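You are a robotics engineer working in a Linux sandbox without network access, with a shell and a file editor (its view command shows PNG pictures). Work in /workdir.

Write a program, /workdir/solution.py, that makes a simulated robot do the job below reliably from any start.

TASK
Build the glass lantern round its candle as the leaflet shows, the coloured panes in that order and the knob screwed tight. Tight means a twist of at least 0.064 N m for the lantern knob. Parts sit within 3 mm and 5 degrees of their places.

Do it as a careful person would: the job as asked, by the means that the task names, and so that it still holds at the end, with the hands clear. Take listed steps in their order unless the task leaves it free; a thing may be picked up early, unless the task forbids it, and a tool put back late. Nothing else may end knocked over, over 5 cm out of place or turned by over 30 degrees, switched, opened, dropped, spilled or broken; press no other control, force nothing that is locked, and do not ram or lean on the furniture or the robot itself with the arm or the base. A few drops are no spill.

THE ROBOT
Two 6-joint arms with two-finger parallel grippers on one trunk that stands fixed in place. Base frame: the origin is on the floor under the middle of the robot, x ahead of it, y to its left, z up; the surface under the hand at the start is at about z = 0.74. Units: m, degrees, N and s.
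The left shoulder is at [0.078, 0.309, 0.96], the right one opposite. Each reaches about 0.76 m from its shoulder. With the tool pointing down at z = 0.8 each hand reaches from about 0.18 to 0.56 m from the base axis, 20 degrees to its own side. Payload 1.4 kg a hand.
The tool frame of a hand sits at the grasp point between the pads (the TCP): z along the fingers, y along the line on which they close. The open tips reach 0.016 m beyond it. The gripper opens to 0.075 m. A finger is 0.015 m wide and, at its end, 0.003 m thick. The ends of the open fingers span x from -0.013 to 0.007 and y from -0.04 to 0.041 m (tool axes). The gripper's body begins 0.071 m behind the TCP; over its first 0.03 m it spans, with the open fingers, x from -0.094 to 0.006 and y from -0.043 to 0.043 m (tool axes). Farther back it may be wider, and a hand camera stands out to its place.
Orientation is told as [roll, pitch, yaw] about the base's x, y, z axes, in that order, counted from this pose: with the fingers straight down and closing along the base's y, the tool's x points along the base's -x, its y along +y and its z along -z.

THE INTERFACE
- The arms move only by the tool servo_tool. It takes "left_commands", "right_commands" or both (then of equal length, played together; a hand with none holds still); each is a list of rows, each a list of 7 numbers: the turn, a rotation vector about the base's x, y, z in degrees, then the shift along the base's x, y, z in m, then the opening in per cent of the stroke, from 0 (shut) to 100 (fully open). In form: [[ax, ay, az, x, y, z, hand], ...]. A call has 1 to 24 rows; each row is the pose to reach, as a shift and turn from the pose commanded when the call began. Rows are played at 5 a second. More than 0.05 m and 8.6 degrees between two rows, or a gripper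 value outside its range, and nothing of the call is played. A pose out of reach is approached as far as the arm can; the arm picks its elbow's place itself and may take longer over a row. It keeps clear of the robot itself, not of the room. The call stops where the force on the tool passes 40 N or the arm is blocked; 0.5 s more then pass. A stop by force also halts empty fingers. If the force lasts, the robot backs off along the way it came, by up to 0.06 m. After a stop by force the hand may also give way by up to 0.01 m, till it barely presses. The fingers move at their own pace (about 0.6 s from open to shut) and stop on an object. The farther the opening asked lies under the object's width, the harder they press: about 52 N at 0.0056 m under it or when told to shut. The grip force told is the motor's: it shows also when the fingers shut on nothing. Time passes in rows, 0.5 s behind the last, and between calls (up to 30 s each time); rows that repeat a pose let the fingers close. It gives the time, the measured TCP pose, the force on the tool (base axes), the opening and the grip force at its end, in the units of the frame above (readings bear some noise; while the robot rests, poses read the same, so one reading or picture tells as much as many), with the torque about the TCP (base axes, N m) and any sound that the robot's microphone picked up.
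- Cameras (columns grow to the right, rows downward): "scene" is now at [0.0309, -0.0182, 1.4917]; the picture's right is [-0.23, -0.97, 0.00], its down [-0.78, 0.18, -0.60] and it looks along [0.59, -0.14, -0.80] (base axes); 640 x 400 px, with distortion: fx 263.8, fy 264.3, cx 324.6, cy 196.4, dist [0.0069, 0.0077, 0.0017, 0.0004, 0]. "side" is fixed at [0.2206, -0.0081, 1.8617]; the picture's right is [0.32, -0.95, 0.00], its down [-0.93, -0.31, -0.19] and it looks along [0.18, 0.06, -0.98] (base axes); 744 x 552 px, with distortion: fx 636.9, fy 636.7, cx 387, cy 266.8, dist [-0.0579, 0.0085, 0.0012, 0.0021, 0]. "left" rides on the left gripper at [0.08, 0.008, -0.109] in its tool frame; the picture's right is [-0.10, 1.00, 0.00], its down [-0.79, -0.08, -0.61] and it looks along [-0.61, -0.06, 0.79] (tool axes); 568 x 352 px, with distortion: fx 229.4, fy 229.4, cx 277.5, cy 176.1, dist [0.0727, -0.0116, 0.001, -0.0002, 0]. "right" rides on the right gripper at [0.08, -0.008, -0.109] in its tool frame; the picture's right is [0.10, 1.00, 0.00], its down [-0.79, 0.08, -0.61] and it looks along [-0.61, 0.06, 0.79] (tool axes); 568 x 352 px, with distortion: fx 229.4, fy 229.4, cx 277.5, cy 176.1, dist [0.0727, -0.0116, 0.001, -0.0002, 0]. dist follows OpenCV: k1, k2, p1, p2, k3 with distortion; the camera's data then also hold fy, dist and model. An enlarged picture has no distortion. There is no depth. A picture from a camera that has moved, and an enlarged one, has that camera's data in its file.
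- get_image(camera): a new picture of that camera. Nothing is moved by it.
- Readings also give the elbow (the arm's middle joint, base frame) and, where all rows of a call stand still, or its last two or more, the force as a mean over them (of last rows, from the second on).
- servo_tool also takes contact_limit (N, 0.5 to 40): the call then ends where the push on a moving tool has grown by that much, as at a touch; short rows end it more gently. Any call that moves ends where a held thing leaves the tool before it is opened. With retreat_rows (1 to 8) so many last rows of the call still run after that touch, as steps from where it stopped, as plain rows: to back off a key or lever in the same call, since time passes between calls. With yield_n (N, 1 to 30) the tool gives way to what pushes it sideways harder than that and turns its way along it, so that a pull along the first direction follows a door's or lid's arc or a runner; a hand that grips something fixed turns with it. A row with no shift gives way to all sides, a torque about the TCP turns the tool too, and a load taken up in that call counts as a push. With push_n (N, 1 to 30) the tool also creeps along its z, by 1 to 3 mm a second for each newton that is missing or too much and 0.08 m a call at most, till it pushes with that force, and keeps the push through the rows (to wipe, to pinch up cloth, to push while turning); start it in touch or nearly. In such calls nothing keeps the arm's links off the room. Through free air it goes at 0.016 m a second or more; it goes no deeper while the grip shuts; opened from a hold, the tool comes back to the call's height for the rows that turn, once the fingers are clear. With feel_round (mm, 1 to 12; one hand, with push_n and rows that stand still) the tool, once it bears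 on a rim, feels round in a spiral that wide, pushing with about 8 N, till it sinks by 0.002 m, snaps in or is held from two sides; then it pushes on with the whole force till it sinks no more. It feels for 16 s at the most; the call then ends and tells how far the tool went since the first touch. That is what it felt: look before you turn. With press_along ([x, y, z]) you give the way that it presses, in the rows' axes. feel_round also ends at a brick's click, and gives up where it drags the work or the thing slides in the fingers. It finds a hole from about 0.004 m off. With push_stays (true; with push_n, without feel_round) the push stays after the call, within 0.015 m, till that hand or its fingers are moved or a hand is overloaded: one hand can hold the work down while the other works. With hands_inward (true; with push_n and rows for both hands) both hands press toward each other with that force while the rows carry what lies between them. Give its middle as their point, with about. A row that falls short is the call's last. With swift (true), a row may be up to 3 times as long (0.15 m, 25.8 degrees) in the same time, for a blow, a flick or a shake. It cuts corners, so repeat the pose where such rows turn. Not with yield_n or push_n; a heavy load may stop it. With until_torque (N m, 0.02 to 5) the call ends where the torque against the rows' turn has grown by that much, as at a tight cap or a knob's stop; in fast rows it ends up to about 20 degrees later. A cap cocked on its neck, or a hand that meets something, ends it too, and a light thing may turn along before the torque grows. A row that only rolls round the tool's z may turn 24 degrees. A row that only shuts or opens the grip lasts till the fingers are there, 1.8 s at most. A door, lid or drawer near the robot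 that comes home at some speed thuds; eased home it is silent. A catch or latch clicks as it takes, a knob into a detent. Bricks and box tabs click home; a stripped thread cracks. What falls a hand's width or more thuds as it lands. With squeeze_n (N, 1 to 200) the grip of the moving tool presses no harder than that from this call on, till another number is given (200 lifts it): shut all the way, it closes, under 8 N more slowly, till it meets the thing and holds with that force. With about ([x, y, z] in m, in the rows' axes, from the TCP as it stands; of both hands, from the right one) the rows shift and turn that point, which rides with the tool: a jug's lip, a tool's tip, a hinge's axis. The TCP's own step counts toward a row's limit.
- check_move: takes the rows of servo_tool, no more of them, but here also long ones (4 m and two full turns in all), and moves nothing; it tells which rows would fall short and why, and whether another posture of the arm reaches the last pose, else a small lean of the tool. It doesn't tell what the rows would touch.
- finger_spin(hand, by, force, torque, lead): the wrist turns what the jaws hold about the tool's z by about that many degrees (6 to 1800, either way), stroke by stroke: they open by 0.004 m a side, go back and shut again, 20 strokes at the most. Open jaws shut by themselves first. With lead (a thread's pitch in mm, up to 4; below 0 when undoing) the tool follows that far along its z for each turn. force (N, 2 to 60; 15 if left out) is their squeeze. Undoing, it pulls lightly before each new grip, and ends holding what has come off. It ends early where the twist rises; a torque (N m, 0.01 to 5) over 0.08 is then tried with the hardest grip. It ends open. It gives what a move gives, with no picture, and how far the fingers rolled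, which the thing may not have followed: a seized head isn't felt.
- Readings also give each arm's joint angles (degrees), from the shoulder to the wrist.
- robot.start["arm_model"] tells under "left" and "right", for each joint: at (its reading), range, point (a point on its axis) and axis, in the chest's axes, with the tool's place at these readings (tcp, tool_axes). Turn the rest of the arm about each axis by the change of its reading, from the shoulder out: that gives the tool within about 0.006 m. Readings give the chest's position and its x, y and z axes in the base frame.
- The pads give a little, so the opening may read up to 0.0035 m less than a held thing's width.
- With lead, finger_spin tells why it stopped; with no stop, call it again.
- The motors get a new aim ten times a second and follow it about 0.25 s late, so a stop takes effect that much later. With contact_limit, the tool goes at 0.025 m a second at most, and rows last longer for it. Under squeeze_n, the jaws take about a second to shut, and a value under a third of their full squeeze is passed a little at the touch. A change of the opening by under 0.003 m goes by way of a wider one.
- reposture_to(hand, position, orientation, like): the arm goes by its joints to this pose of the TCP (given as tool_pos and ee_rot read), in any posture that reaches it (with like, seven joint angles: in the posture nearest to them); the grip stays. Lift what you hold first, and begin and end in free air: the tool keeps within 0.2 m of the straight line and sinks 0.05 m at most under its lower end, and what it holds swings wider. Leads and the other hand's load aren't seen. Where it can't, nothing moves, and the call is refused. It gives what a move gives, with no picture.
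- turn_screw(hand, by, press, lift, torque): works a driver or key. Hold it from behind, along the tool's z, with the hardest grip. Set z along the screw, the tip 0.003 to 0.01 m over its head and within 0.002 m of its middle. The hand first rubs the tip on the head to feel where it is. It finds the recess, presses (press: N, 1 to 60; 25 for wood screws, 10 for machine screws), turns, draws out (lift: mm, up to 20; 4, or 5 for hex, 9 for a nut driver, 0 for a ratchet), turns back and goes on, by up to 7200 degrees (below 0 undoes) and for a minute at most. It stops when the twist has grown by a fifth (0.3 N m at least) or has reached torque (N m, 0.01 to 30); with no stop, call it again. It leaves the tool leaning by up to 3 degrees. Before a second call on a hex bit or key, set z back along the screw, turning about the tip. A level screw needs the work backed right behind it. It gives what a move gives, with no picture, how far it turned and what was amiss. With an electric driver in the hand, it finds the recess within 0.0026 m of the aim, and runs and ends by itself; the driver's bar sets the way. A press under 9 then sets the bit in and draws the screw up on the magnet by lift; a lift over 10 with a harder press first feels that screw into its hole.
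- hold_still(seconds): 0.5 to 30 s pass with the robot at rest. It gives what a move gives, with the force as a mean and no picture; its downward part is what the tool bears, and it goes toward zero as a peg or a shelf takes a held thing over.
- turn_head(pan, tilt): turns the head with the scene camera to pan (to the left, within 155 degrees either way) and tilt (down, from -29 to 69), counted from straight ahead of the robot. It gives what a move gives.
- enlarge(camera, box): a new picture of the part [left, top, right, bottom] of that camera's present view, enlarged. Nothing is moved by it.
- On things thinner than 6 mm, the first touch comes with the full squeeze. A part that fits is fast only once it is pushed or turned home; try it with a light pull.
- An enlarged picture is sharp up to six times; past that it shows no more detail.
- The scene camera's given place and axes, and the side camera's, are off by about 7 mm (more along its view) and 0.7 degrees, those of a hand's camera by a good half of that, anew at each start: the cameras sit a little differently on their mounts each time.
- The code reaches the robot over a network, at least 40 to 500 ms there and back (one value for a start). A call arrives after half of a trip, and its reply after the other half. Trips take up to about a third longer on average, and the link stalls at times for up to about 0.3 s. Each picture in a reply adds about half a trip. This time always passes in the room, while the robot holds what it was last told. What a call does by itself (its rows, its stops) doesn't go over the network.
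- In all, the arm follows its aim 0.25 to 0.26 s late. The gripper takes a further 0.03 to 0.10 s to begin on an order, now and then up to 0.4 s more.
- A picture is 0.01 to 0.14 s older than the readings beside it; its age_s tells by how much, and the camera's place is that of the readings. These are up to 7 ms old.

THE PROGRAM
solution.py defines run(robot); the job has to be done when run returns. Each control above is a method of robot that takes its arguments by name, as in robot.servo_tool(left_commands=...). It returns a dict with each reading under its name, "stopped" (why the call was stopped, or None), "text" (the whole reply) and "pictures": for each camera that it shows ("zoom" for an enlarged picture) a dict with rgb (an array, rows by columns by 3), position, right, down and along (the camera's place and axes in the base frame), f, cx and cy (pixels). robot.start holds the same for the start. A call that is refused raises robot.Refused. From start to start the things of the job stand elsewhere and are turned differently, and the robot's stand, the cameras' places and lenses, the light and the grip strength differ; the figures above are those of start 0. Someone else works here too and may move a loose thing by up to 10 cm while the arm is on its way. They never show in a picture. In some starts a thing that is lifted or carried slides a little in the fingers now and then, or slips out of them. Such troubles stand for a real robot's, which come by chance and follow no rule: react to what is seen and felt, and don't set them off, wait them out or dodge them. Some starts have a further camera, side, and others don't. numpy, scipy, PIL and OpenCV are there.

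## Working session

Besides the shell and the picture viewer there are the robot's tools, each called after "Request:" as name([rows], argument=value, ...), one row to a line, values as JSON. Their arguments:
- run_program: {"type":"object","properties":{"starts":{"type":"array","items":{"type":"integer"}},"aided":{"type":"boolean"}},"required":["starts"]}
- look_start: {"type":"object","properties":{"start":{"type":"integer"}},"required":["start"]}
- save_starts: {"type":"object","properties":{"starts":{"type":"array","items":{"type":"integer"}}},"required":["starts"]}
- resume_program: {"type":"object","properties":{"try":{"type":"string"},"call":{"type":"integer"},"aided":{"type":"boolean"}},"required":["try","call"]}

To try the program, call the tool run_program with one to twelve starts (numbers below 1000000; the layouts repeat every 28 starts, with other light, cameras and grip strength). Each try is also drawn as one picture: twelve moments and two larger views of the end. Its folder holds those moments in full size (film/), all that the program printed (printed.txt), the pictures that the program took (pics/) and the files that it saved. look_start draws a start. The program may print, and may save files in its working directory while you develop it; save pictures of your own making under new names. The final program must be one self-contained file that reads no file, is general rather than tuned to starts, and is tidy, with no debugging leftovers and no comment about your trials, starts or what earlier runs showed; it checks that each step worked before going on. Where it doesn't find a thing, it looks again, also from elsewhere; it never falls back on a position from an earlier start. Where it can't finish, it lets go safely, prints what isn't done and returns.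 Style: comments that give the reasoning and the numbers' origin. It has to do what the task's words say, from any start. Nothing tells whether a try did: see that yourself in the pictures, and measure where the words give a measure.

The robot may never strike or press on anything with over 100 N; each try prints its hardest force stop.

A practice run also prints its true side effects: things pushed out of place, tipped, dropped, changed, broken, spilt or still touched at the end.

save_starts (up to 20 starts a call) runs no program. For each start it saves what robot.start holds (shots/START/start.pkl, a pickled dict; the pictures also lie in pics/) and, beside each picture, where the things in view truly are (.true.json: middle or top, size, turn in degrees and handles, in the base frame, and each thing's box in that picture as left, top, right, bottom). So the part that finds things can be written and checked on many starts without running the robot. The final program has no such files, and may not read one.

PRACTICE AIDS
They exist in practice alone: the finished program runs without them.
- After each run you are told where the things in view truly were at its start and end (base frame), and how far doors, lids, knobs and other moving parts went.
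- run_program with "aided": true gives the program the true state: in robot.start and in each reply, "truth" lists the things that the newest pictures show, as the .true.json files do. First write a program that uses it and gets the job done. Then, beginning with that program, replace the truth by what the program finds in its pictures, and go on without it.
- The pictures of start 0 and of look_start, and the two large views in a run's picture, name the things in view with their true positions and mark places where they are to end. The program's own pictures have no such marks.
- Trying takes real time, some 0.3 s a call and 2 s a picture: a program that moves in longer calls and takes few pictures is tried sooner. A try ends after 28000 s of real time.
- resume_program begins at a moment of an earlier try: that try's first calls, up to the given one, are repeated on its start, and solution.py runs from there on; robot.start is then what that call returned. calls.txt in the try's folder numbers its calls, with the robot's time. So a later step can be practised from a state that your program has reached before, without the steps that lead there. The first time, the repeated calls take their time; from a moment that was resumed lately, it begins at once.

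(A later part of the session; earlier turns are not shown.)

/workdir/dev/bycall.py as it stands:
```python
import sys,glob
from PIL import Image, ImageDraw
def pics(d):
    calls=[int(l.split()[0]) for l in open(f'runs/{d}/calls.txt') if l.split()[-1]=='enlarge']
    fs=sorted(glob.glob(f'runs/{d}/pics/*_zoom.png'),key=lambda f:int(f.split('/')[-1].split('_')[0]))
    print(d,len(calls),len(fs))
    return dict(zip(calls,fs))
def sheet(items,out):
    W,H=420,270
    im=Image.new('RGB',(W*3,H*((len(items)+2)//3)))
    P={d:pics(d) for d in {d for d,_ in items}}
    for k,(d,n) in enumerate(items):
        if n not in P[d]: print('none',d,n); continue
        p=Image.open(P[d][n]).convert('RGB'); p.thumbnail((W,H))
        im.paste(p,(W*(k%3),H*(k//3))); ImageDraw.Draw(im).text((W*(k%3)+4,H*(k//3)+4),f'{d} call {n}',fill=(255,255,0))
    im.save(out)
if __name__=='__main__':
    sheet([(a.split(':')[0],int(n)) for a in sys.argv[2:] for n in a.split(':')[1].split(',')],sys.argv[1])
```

```bash
cd /workdir && cat src/70_kit.py
```

```text
# ---------------------------------------------------------------- the kit

IN_SLOT = spread((2, 0.2, 0.5), (1, 0.5, 0.3))    # how loosely a pane stands in its holder


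def grip_at(spot, tilt):
    """The tool's pose on a part, with the pads at the spot (mm) and the fingers tilted from upright (degrees)."""
    return pose(turn([0, -tilt * DEG, 0]) @ TOOL_DOWN, np.array(spot) * MM) @ pose(p=-PAD)


class Part(Thing):
    """A thing that the hands move. Sizes go in as mm.

    width    between the fingers
    weight   in N, from how far the arm sags under it
    spots    where the pads may go, the best first
    marks    where it enters its sockets (x, y), and depth how far
    slack    how far it may be off and still enter: turns in degrees, shifts
    short    how high over its seat it is let go, because the fingers get no lower
    """

    def __init__(self, belief, name, shape, width, weight, spots, depth=0, slack=(2, (0.9, 0.9, 2)),
                 marks=((0, 0),), sockets=(), short=0):
        super().__init__(belief, name, shape, sockets)
        self.width, self.opening, self.weight = width * MM, (width + 18) * MM, weight
        self.marks, self.depth, self.short = at_height(marks, 0), depth * MM, short * MM
        self.slack = spread(*slack) * [1, 1, 1 if shape.symmetry else 10, 1, 1, 1]
        choices = np.array([(*spot, tilt) for spot in spots for tilt in range(0, 81, 5)])
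        # Once fallen it is gripped from any side, with the fingertips 5 mm short of what it lies on.
        shallow = pose(p=min(width / 2 - 15, 0) * MM * UP)
        rescues = [grip_at(spot, tilt) @ shallow
                   for spot in (spots[0], shape.middle / MM) for tilt in range(-175, 180, 10)]
        if abs(2 * shape.middle[2] - self.width) < 1 * MM:    # as long as wide, it can be held by its ends too
            rescues += [pose(turn([roll * DEG, 0, 0]), shape.middle) @ grip_at((0, 0, 1), 0) for roll in (-90, 90)]
        self.grips = np.array([grip_at(spot, tilt) for *spot, tilt in choices] + rescues)
        self.rescue = np.arange(len(self.grips)) >= len(choices)
        # At a tilt of 15 degrees the hand's camera sees most; a low grip outlasts a slide.
        self.merits = np.ones(len(self.grips))
        self.merits[~self.rescue] -= np.abs(choices - [*spots[0], 15]) @ [2 * MM, 0, 12 * MM, 0.15 * DEG]
        self.home = None                # the parent and the pose that it was taken from
        self.tries = []                 # the arms and tool poses with which it has been taken in vain
        self.host = self.seat = None    # the thing that it goes into, and its pose there
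        self.seated = False

    @property
    def held(self):
        return isinstance(self.parent, Arm)

    @property
    def on_host(self):
        return self.host is not None and self.parent is self.host

    @property
    def target(self):
        return self.host.pose @ self.seat

    @property
    def fallen(self):
        """Loose, and not upright on the table."""
        return self.parent is None and (self.value[2, 2] < np.cos(10 * DEG) or self.value[2, 3] > TABLE + 10 * MM)


class Kit(Scene):
    """The lantern's parts, and finding them."""

    def __init__(self, robot):
        super().__init__(robot)
        belief, corners = self.belief, rectangle(PITCH)
        self.post_holder = Thing(belief, "post holder", block_shape(210, 52, 24),
                                 [(x, 0, 24) for x in (-81, -27, 27, 81)])
        self.pane_holder = Thing(belief, "pane holder", block_shape(170, 120, 28),
                                 [(x, y, 28) for y in (-47, 47) for x in (-63, -21, 21, 63)])
        # The base is taken by the wall between its recess and one of its sides.
        self.base = Part(belief, "base", base_shape(), 51.5, 1, [(0, 50, 24), (0, -50, 24)],
                         sockets=[(x, y, BASE_TOP) for x, y in [(0, 0), *corners]])
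        self.cup = Part(belief, "cup", cup_shape(), 47, 0.6, [(0, 0, 24)], 16, sockets=[(0, 0, 32)], short=6)
        self.candle = Part(belief, "candle", candle_shape(), 38, 0.7, [(0, 0, 48)], 27.5, (2, (1.3, 1.3, 2)))
        grooves = [(x, y, POST_TOP) for x, y in ((8, 0), (0, 8), (-8, 0), (0, -8))]
        self.posts = [Part(belief, f"post {k + 1}", post_shape(), 20, 0.4, [(0, 0, 112)], TENON,
                           (1.5, (0.9, 0.9, 2)), sockets=grooves + [(0, 0, POST_TOP + 10)]) for k in range(4)]
        self.panes = [Part(belief, colour + " pane", pane_shape(colour), PANE[1], 0.9,
                           [(0, 0, 95), (20, 0, 103), (30, 0, 108), (20, 0, 114)], 125,
                           ((1.2, 0.8, 0.5), (0.7, 0.5, 2)), [(-47, 0), (47, 0)])
                      for colour in ("blue", "green", "yellow", "red")]
        self.roof = Part(belief, "roof", roof_shape(), 33, 3, [(0, 0, 55)], 10, ((1, 1, 0.7), (1, 1, 2)),
                         corners, [(0, 0, STUD_TOP)])
        self.knob = Part(belief, "knob", knob_shape(), 28, 0.7, [(0, 0, 16)], STUD_TOP - CHIMNEY_TOP,
                         (2, (0.7, 0.7, 2)))
        for part in self.parts:
            part.host = self.roof if part is self.knob else self.base
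        for part, z in ((self.cup, 10), (self.candle, 14.5), (self.roof, 151), (self.knob, CHIMNEY_TOP)):
            part.seat = placed(0, 0, z * MM)
        for post, pane in zip(self.posts, self.panes):    # they lean, but their feet stay
            post.rattle, pane.rattle = spread(3, (0.5, 0.5, 0.2)), spread((2.5, 0.5, 1), (1.5, 1, 0.5))

    @property
    def parts(self):
        """In the leaflet's order."""
        return [self.cup, self.candle, *self.posts, *self.panes, self.roof, self.knob]

    @property
    def slender(self):
        """The parts that stand only in a holder."""
        return self.posts + self.panes

    def inspect(self, part, camera):
        """Checks a part that one camera has found after a mishap. A near look from another
        side tells whether it is really there, how far off, and which way round."""
        points, eye = part.hull[::len(part.hull) // 12], self.cameras[camera].pose[:3, 3]
        ray = (points[0] - eye) / norm(points[0] - eye)
        doubts = np.array([np.outer(ray, ray) * MM ** 2 + np.eye(3) * (0.1 * MM) ** 2] * len(points))
        for arm in sorted(self.arms.values(), key=lambda arm: norm(points[0] - shoulder(arm.hand))):
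            if not arm.load and self.watch(arm, points, doubts, np.eye(3)):
                there = (self.look(arm.hand, [part])[0] is not False if part.parent
                         else self.identify(part, arm.hand, [part.pose], self.SURE, eye))
                self.park(arm)
                part.known = there
                break
        return part.known

    def find_on_roof(self, part):
        """What falls over the lantern may come to rest on the roof's rim, 47 to 70 mm from its middle."""
        rim, head = self.roof.pose @ placed(0, 0, ROOF_RIM * MM), self.cameras["scene"].pose

        def on_rim(spots):
            return 14 * MM - np.abs(np.abs((spots - rim[:2, 3]) @ rim[:2, :2]).max(1) - 58 * MM)

        view, shape = self.picture("scene", self.roof.hull, 30 * MM), part.shape
        poses = view and sweep(shape, view, head, shape.rests(rim[2, 3] - TABLE), view.mask(shape.colour), on_rim)
        return self.identify(part, "scene", poses or [], self.SEEN, head[:3, 3]) and self.inspect(part, "scene")

    def search(self, thing, fallen=False):
        """Finds a thing, which may have fallen: with the head, else with each hand
        from over the table, else on the tables beside it."""
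        def found(camera, beyond=0):
            return (self.find(thing, camera, self.SURE if fallen else self.SEEN, beyond)
                    or fallen and self.find(thing, camera, self.SEEN, beyond, fallen) and self.inspect(thing, camera))

        if found("scene") or self.roof.seated and thing is self.knob and self.find_on_roof(thing):
            return
        for arm, x in product(self.arms.values(), (0.5, 0.35)):
            focus = np.array([x, self.table[:, 1].mean() + 0.15 * SIDE[arm.hand], TABLE + 0.1])
            postures, eyes = self.viewpoints(arm, focus, 60 * MM)
            if len(postures) and not arm.load:
                self.travel(arm, postures[eyes[:, 2].argmax()])
                found(arm.hand)
                self.park(arm)
                if thing.known:
                    return
        if not found("scene", beyond=0.2):
            raise Trouble(f"the {thing.name} is not to be seen")

    def review(self):
        """Checks that what stands loose on the table is still in its place. Returns what isn't."""
        loose = [thing for thing in (self.base, self.pane_holder, self.post_holder, *self.parts)
                 if thing.parent is None]
        known = [thing for thing in loose if thing.known]
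        for thing, seen in zip(known, self.look("scene", known)):
            thing.known = seen or self.look("scene", [thing])[0] is not False
        return [thing for thing in loose if not thing.known]

    def survey(self):
        """Finds everything, the large things first, so that they aren't taken for small ones."""
        self.park_all(self.arms.values())
        self.overview()
        for thing in (self.roof, self.base, self.pane_holder, self.post_holder):
            self.search(thing)
        for k, (post, pane) in enumerate(zip(self.posts, self.panes)):
            post.parent, pane.parent = self.post_holder, self.pane_holder
            post.reset(placed(post.parent.sockets[k, 0], 0, 9 * MM), spread((0.3, 0.3, 2), 0.5))
            pane.reset(placed(pane.parent.sockets[k, 0], 0, 8 * MM, 90 * DEG), IN_SLOT)
            post.known = pane.known = True
        for thing in (self.candle, self.cup, self.knob):
            self.search(thing)
        self.read_colours()
        for arm in self.arms.values():
            self.calibrate(arm, self.base)
            self.park(arm)

    def read_colours(self):
        """Gives each pane the slot whose upper part shows most of its colour."""
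        self.look("scene", self.panes)
        view = self.picture("scene", np.concatenate([pane.hull for pane in self.panes]))
        face = np.mgrid[-45:46:5, 0:1, 70:120:5].reshape(3, -1).T * MM
        slots = [view.index(view.pixels(apply(inv(self.cameras["scene"].pose) @ pane.pose, face)))
                 for pane in self.panes]
        votes = np.array([[view.mask(pane.shape.colour)[slot].mean() for slot in slots] for pane in self.panes])
        order = max(permutations(range(4)), key=lambda order: votes[range(4), order].sum())
        for pane, T in zip(self.panes, [self.panes[k].value for k in order]):
            pane.reset(T, IN_SLOT)
```

```bash
cd /workdir && sed -n 600,680p runs/041_start2801/calls.txt | awk '{printf "%s:%s ",$1,substr($4,1,3)}'; python3 dev/bycall.py /tmp/slips.png 041_start2801:629,640,644,647,650,651
```

```text
600:enl 601:enl 602:enl 603:enl 604:enl 605:enl 606:enl 607:enl 608:enl 609:enl 610:enl 611:enl 612:enl 613:enl 614:enl 615:enl 616:enl 617:enl 618:enl 619:enl 620:enl 621:enl 622:enl 623:enl 624:enl 625:enl 626:enl 627:enl 628:ser 629:enl 630:enl 631:enl 632:enl 633:enl 634:enl 635:enl 636:enl 637:enl 638:enl 639:enl 640:enl 641:enl 642:enl 643:enl 644:enl 645:ser 646:ser 647:enl 648:ser 649:ser 650:enl 651:enl 652:enl 653:enl 654:enl 655:enl 656:enl 657:enl 658:enl 659:enl 660:enl 661:enl 662:enl 663:enl 664:enl 665:enl 666:enl 667:enl 668:enl 669:enl 670:enl 671:ser 672:enl 673:ser 674:enl 675:enl 676:enl 677:enl 678:enl 679:enl 680:enl 041_start2801 829 829
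```

View /tmp/slips.png

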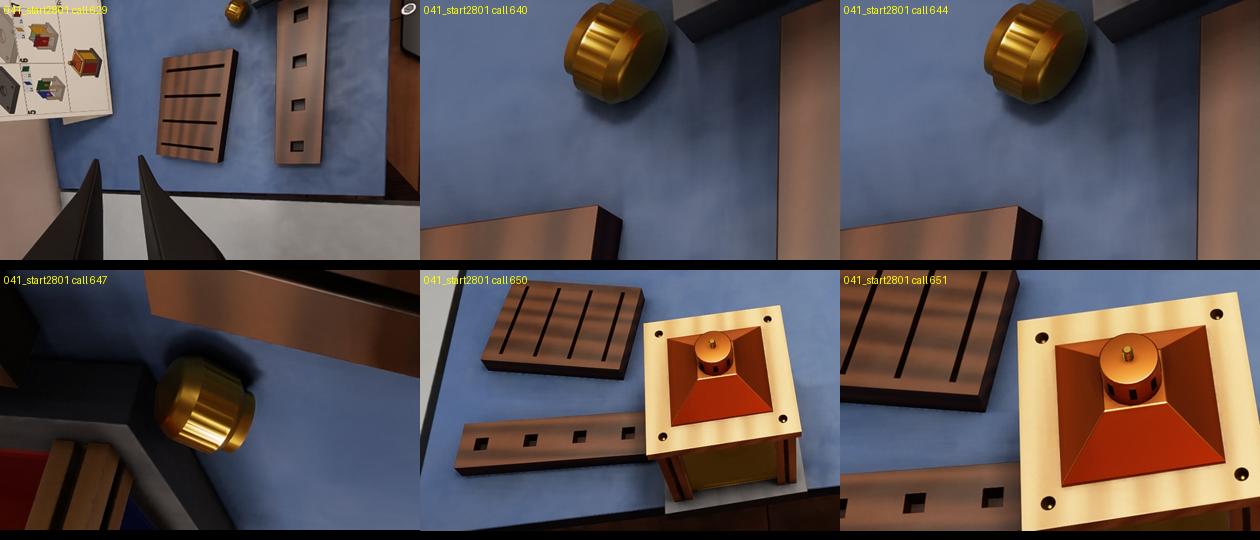

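```bash
cd /workdir && for r in 024 025 026 027 028 029 030 031 032 036 041; do n=$(ls -d runs/${r}_* | wc -l); echo "run $r: $n starts"; grep -H "^At the\|At the " runs/${r}_*/printed.txt | cut -c1-170 | sort | uniq -c | sed 's/runs\///; s/printed.txt://; s/; the commanded.*//' ; done
```

```text
run 024: 10 starts
      1 024_start12/At the knob: the left arm stopped in row 21 (left hand): the held thing left the tool
      1 024_start12/At the post 3: something has been moved.
      1 024_start14/At the cup: the base is not where it was.
      6 024_start14/At the post 4: the post 4 is not where it was.
      1 024_start23/At the yellow pane: the yellow pane does not sit right.
      1 024_start33/At the candle: something has been moved.
      1 024_start33/At the cup: the cup is not where it was.
      4 024_start33/At the cup: the right arm fell short.
      1 024_start36/At the candle: something has been moved.
      1 024_start38/At the roof: the right arm stopped in row 9 (right hand): the held thing left the tool
      7 024_start39/At the knob: neither hand can take the knob to its place.
      1 024_start39/At the knob: the knob does not sit right.
      1 024_start39/At the yellow pane: the yellow pane does not sit right.
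      8 024_start58/At the red pane: neither hand can take the red pane to its place.
run 025: 1 starts
run 026: 1 starts
run 027: 1 starts
run 028: 8 starts
      1 028_start2/At the knob: the knob does not get tight.
      1 028_start23/At the blue pane: the blue pane jams.
      1 028_start23/At the cup: the cup does not go in.
      1 028_start39/At the blue pane: the blue pane jams.
      1 028_start39/At the knob: the right arm stopped in row 11 (right hand): the held thing left the tool
run 029: 9 starts
      1 029_start113/At the candle: something has been moved.
      1 029_start116/At the candle: the right arm stopped in row 12 (right hand): the held thing left the tool
      1 029_start118/At the cup: the right arm stopped in row 6 (right hand): the held thing left the tool
      1 029_start121/At the knob: the knob is not where it was.
      1 029_start125/At the knob: the roof has come off its pins.
      1 029_start125/At the post 2: something has been moved.
      1 029_start128/At the yellow pane: the yellow pane does not sit right.
      9 029_start128/At the yellow pane: the yellow pane is not where it was.
run 030: 1 starts
run 031: 1 starts
run 032: 9 starts
      3 032_start129/At the knob: something has been moved.
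      5 032_start129/At the knob: the knob is not to be seen.
      1 032_start129/At the knob: the left arm stopped in row 12 (left hand): the held thing left the tool
      1 032_start129/At the knob: the roof has come off its pins.
      1 032_start129/At the roof: the knob has left the fingers.
      1 032_start139/At the candle: the right arm stopped in row 9 (right hand): the held thing left the tool
      1 032_start139/At the knob: the knob is not where it was.
run 036: 10 starts
      1 036_start145/At the cup: the right arm fell short.
      1 036_start154/At the cup: the cup is not where it was.
run 041: 10 starts
      1 041_start14006/At the candle: something has been moved.
      1 041_start14006/At the cup: the right arm stopped in row 6 (right hand): the held thing left the tool
      1 041_start2801/At the candle: something has been moved.
      9 041_start2801/At the knob: neither hand can take the knob to its place.
      1 041_start2801/At the knob: the right arm stopped in row 19 (right hand): the held thing left the tool
```

```bash
cd /workdir && cat dev/x_drop.py; cat dev/mock.sh; ls dev; cat /tmp/x_res.py; cat dev/build.sh
```

```text
# practice only: lets go of chosen parts in mid-carry, to exercise the recovery
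START=int(os.getcwd().split('start')[-1])
DROPS=PLAN.get(START,{}); FULL=START>100
_carry=Job.carry
class Dropper:
    def __init__(s,r,arm,k): s.r,s.arm,s.k,s.Refused=r,arm,k,r.Refused
    def servo_tool(s,**k):
        s.arm.robot=s.r; key=s.arm.hand+'_commands'; rows=k[key]; n=min(s.k,len(rows)-3)
        w=min(100,100*(s.arm.width+.012)/STROKE)
        rows=rows[:n]+[r[:6]+[w] for r in rows[n:n+2]]+[rows[n+1][:6]+[x] for x in (w,w,w,0,0,0,0)]
        r=dict(s.r.servo_tool(**{key:rows})); r['stopped']='TEST DROP'; return r
def carry_(s,arm,part,T=None):
    key='post' if part in s.posts else 'pane' if part in s.panes else part.name
    if DROPS.get(key) and T is None: arm.robot=Dropper(arm.robot,arm,DROPS[key].pop(0))
    return _carry(s,arm,part,T)
Job.carry=carry_
_fp=Job.fit_part
def fp_(s,part):
    if FULL: return _fp(s,part)
    if DROPS.get('knob') and not part.held:
        k=s.knob; s.set_upright(k)
        if k.fallen: raise Trouble("TEST still fallen")
        T=next(T for T in s.free_spots(k) if norm((T-k.pose)[:2,3])>.12 and s.plan(k,T)[0]>.4)
        arm=s.take(k,*s.plan(k,T)); s.lift(arm,.12); arm.robot=Dropper(arm.robot,arm,DROPS['knob'].pop(0)); s.put_down(arm,k,T)
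    _fp(s,part)
    if not any(DROPS.values()): raise SystemError('test done at '+part.name)
Job.fit_part=fp_
_en=Job.enter
def en_(s,arm,part):
    key='post_back' if part in s.posts else 'pane_back' if part in s.panes else part.name+'_back'
    if DROPS.get(key) and part.host in (s.base,s.roof):
        DROPS[key].pop(); s.carry(arm,part); raise Trouble('TEST')
    return _en(s,arm,part)
Job.enter=en_
cd /workdir; export OMP_NUM_THREADS=1; python3 dev/mock.py ${1:-0 26} > /tmp/m1.txt 2>&1 & FAIL=0.06 python3 dev/mock.py ${2:-12 23} > /tmp/m2.txt 2>&1; wait; tail -qn 25 /tmp/m1.txt /tmp/m2.txt
build.sh
bycall.py
cal0.py
creep.py
crop.py
cupfit.py
dims.py
ed.py
fake.py
fing.py
heights.py
id1.py
id2.pkl
id2.py
id3.py
id4.py
kin0.py
lib.py
load.py
mock.py
mock.sh
mont.py
off.py
p28.sh
plan28.py
reach.py
reach2.py
reach3.py
seat.py
show.sh
summ.py
t_find.py
twist.py
wrap.py
x_drop.py
def main(robot):
    J=restore('/workdir/runs/037_start172/dbg/ck0588.pkl',robot)
    J.recover(); J.persist(); J.park_all(J.arms.values()); print(J.undone)
#!/bin/bash
# build.sh [final] | [extra files...]
cd /workdir
if [ "$1" = final ]; then cat src/*.py > solution.py; else cat src/*.py dev/wrap.py "$@" > solution.py; fi
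python3 -c "import ast;ast.parse(open('solution.py').read())" && wc -l solution.py
```

```bash
cd /workdir; cp -r /tmp/src_041 /workdir/src_041_backup; cp solution.py /workdir/dev/solution_041.py; cat src/50_arm.py
```

```text
# ---------------------------------------------------------------- an arm

class Trouble(Exception):
    """A step did not go as meant."""


# Properties of this kind of arm, from comparing commands, readings and pictures.
PLAY = 0.165 * DEG                                    # the first joint's gear play, each way
STIFFNESS = np.array([80, 80, 80, 10, 10, 10])        # N m per radian
LAG = np.array([0.3, 0.8, 0.55, 0.45, 0.25, 0.15]) * DEG       # by friction, after a slow move
SCATTER = np.array([0.05, 0.15, 0.15, 0.1, 0.09, 0.1]) * DEG   # of where a joint comes to rest
SAG = np.array([0, 0.75, 1.2, 1.8, 3.5, 0]) * DEG     # of the links, per metre of the hand's lever
WANDER = np.array([0.07, 0.04, 0.04, 0.06, 0.06, 0.06]) * DEG  # what all that leaves unexplained
# Moves that surely get past friction and play: upward, and of the joints that don't pitch.
HOP = 25 * MM
SWING = np.array([0.8, 0, 0, 0, 1.2, 1.2]) * DEG


def eased(length):
    """Shares of a way of so many full rows, starting softly and dying away:
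    soft joints ring after a sudden stop and then stick anywhere."""
    for count in range(3, 999):
        rows = np.arange(count)
        steps = np.minimum(1, np.minimum(0.4 * 2.0 ** rows, 0.03 * 2.4 ** rows[::-1]))
        if steps.sum() >= length:
            return np.cumsum(steps) / steps.sum()


def resampled(path, marks, wanted):
    return np.stack([np.interp(wanted, marks, column) for column in np.transpose(path)], -1)


class Arm:
    """Postures and poses here are the true ones as far as they are known;
    only motors and command are in the robot's own terms."""

    def __init__(self, robot, belief, hand):
        self.robot, self.hand, self.reply = robot, hand, robot.start
        self.other = None
        self.in_step = False
        self.motors = self.command = read_joints(robot.start, hand)
        self.lag = LAG.copy()
        self.forget_spot()
        self.slack = 0.0
        self.opening = self.width = STROKE
        self.load = None
        self.root = Frame(belief, None, pose(p=shoulder(hand)), spread((0.4, 0.8, 0.1), (11, 6, 6)))
        self.zero = Unknown(belief, np.zeros(6), np.array([0.6, 0.6, 0.6, 3, 3, 3]) * DEG)
        self.sag = Unknown(belief, SAG, 0.7 * SAG)
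        self.wander = Unknown(belief, np.zeros(6), WANDER)
        self.mount = inv(forward(hand, self.motors)) @ camera_pose(robot.start["pictures"][hand])
        self.camera = Frame(belief, self, self.mount, spread(0.35, 3))

    def forget_spot(self):
        """What makes up for friction is learnt anew at each spot."""
        self.trim = np.zeros(6)    # added to the commands of plain moves
        self.lead = np.zeros(6)    # the same for landings
        self.landings = np.zeros(6)
        self.pitch = None

    def error(self, q):
        """How far the links stand from the motors, and the levers of the hand's weight."""
        lever = levers(self.hand, q, np.array([-44, 0, -96]) * MM)    # about where that weight acts
        return self.zero.value + self.wander.value + self.sag.value * lever, lever

    @property
    def joints(self):
        return self.motors + self.error(self.motors + self.zero.value)[0] + self.slack * np.eye(6)[0]

    @property
    def stand(self):
        return self.root.value @ pose(p=-shoulder(self.hand))

    @property
    def pose(self):
        return self.frames(self.joints)[-1]

    def frames(self, q):
        return [self.stand @ F for F in link_frames(self.hand, q)]

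    def posture(self, T):
        return inverse(self.hand, inv(self.stand) @ T)

    def room(self, q):
        return joint_room(q - self.zero.value)

    def screws(self):
        """How the tool moves in the room with each joint."""
        return np.array([adjoint(F)[:, k] for F, k in zip(self.frames(self.joints), JOINT_AXES)]).T

    def sensitivity(self):
        J, screws = self.root.sensitivity(), self.screws()
        J[:, self.zero.slot] = J[:, self.wander.slot] = screws
        J[:, self.sag.slot] = screws * self.error(self.joints)[1]
        return J

    def note(self, reply):
        """Takes in a new reading. The first link stays behind until its play is used up."""
        self.reply, self.width, motors = reply, reply[self.hand + "_width"], read_joints(reply, self.hand)
        moved = motors - self.motors
        self.slack = np.clip(self.slack - moved[0], -PLAY, PLAY)
        self.motors = motors
        keep = np.exp(-norm(moved) / (25 * DEG) - min(abs(moved[0]) / DEG, 0.5))
        self.wander.reset(self.wander.value * keep, WANDER, keep)

    def play(self, commands, **options):
        """Plays joint commands as rows. None may be out of range: that would cut the call short."""
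        commands = np.clip(commands, JOINT_MIN + DEG, JOINT_MAX - DEG)
        for some in np.split(commands, range(24, len(commands), 24)):
            start, strain = forward(self.hand, self.command), self.command - self.motors
            rows = [np.r_[turn_vector(T[:3, :3] @ start[:3, :3].T) / DEG,
                          T[:3, 3] - start[:3, 3], 100 * self.opening / STROKE].tolist()
                    for T in forward(self.hand, some)]
            reply = self.robot.servo_tool(**{self.hand + "_commands": rows}, **options)
            for arm in (self, self.other):    # a waiting arm creeps by up to 2 mm a minute
                arm.note(reply)
            self.command, stopped = some[-1], self.reply["stopped"]
            if stopped or "out of reach" in self.reply["text"]:
                self.command, self.in_step = self.motors + (0 if stopped else strain), False
                raise Trouble(f"the {self.hand} arm {stopped or 'fell short'}")
            if self.load and not self.holds(self.load):
                raise Trouble(f"the {self.load.name} has left the fingers")

    def get_in_step(self):
        """Rows count from the robot's last aim, which is only guessed at the start
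        and after a call was cut short. In free air, this sets it outright."""
        T = forward(self.hand, self.command)
        angles = Rotation.from_matrix(T[:3, :3] @ TOOL_DOWN).as_euler("xyz", degrees=True)
        with suppress(self.robot.Refused):
            self.note(self.robot.reposture_to(hand=self.hand, position=T[:3, 3].tolist(), orientation=angles.tolist(),
                                              like=list(self.reply[self.hand + "_joint angles"])))
            self.in_step = True

    def rows(self, path, pace):
        """The path cut into rows; pace is the most that the tool goes in one."""
        path = resampled(path, np.arange(len(path)), np.arange(16 * len(path) - 15) / 16)
        T = forward(self.hand, path)
        # A row of 30 mm is paired with one of 7 degrees, which is inside the robot's limits.
        turns = norm(np.diff(T[:, :3, :3], axis=0), axis=(1, 2)) / np.sqrt(2) * 30 * MM / (7 * DEG)
        marks = np.r_[0, np.cumsum(np.maximum(norm(np.diff(T[:, :3, 3], axis=0), axis=1), turns))]
        return resampled(path, marks, eased(marks[-1] / pace) * marks[-1])

    def drive(self, path, pace):
        self.play(self.rows([self.command, *path], pace))

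    def order(self, postures):
        """The command that would bring the arm to a posture if there were no friction."""
        if np.any(self.room(postures) < -2.9 * DEG):
            raise Trouble(f"out of the {self.hand} arm's reach")
        command = postures - self.error(postures)[0]
        if self.load:
            centre = apply(self.load.value, self.load.shape.middle)
            command -= self.load.weight * levers(self.hand, postures, centre) / STIFFNESS
        return command

    def follow(self, path, pace=30 * MM):
        self.drive(self.order(np.array(path)) + self.trim, pace)

    def learn(self, posture, share):
        """Makes up in later commands for a share of what the last one fell short of the posture."""
        self.trim += share * (posture - self.joints).clip(-2 * DEG, 2 * DEG)

    def line(self, start, end):
        """Postures that take the tool straight from one pose to another."""
        twist = to_twist(inv(start) @ end)
        count = int(max(norm(twist[3:]) / (6 * MM), norm(twist[:3]) / (3 * DEG))) + 2
        return self.posture(np.array([start @ from_twist(twist * s) for s in np.linspace(0, 1, count)]))

    def glide(self, T, pace=10 * MM):
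        self.follow(self.line(self.pose, T)[1:], pace)

    def pursue(self, T, pace=5 * MM):
        """Like glide, but it keeps the strain that is on the joints, so each call that falls short pushes harder."""
        self.drive(self.command + self.order(self.line(self.pose, T)[1:]) - self.order(self.joints), pace)

    def miss(self, goal, point, slack):
        """How far point, a pose that rides with the tool, is from goal in units
        of slack, and how far it goes with each joint."""
        here = inv(self.pose @ point)
        return to_twist(here @ goal) / slack, adjoint(here) @ self.screws() / slack[:, None]

    def descent(self, point):
        """Turns of the pitching joints per metre that point sinks straight down. The tool
        pitches a little with it, so that none of the three is slow enough to stick. That
        pitch is kept for the spot, since the lag changes sides with a joint's direction."""
        J = jacobian(self.hand, self.joints, point[:3, 3])[3:, 1:4]
        outward = turn(UP * self.joints[0])[:, 0]
        pitches = np.linspace(-2, 2, 17)
        ways = np.linalg.solve([outward @ J, J[2], np.ones(3)], [0 * pitches, 0 * pitches - 1, pitches]).T
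        if self.pitch is None:
            briskness = (np.abs(ways) * HOP / LAG[1:4]).min(1).clip(0, 3.5)
            self.pitch = np.argmax(briskness - 0.1 * np.abs(pitches))
        return np.r_[0, ways[self.pitch], 0, 0]

    def land(self, goal, point, slack):
        """Hops up and comes down with point on goal. Sticking joints make no small steps, but
        the same way down repeats to some 0.5 mm. Joints 1, 5 and 6 swing back and forth at the
        top if that gains more than their scatter loses; else friction holds them still."""
        miss, J = self.miss(goal, point, slack)
        choices = []
        for moving in product((0, 1), [1], [1], [1], (0, 1), (0, 1)):
            step = np.linalg.lstsq(J * moving, miss, rcond=None)[0]
            choices.append((norm(miss - J @ step) ** 2 + norm(J * moving * SCATTER) ** 2, moving, step))
        _, moving, step = min(choices)
        end, swing, down = self.joints + step, SWING * moving, HOP * self.descent(point)
        self.lead = np.where(self.landings, self.lead, self.lag * np.sign(down + SWING))
        order = np.where(moving, self.order(end) + self.lead, self.command)
        rows = [*self.rows([self.command, order - down - swing], 15 * MM)]
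        if swing.any():
            rows += [order - down - share * swing for share in (0.6, 0.25, 0.08, 0)]
        # The last rows let it creep to a halt before it is read.
        self.play([*rows, *self.rows([order - down, order], 4 * MM), order, order])
        if moving[0]:
            self.slack = -PLAY
        self.landings += moving
        self.lead += moving / self.landings.clip(1.3, 3) * (end - self.joints).clip(-DEG, DEG)
        self.lag += 0.1 * ((self.lead * np.sign(down + SWING)).clip(0, 2 * LAG) - self.lag) * moving

    def dip(self, depth, point):
        self.drive([self.command + depth * self.descent(point)], 4 * MM)

    def grip(self, opening, **options):
        self.opening = min(opening, STROKE)
        self.play([self.command], **options)

    def holds(self, part):
        """The pads give, so the opening reads up to 3.5 mm under the width."""
        return max(part.width - 4.5 * MM, 1 * MM) < self.width < part.width + 2 * MM
```

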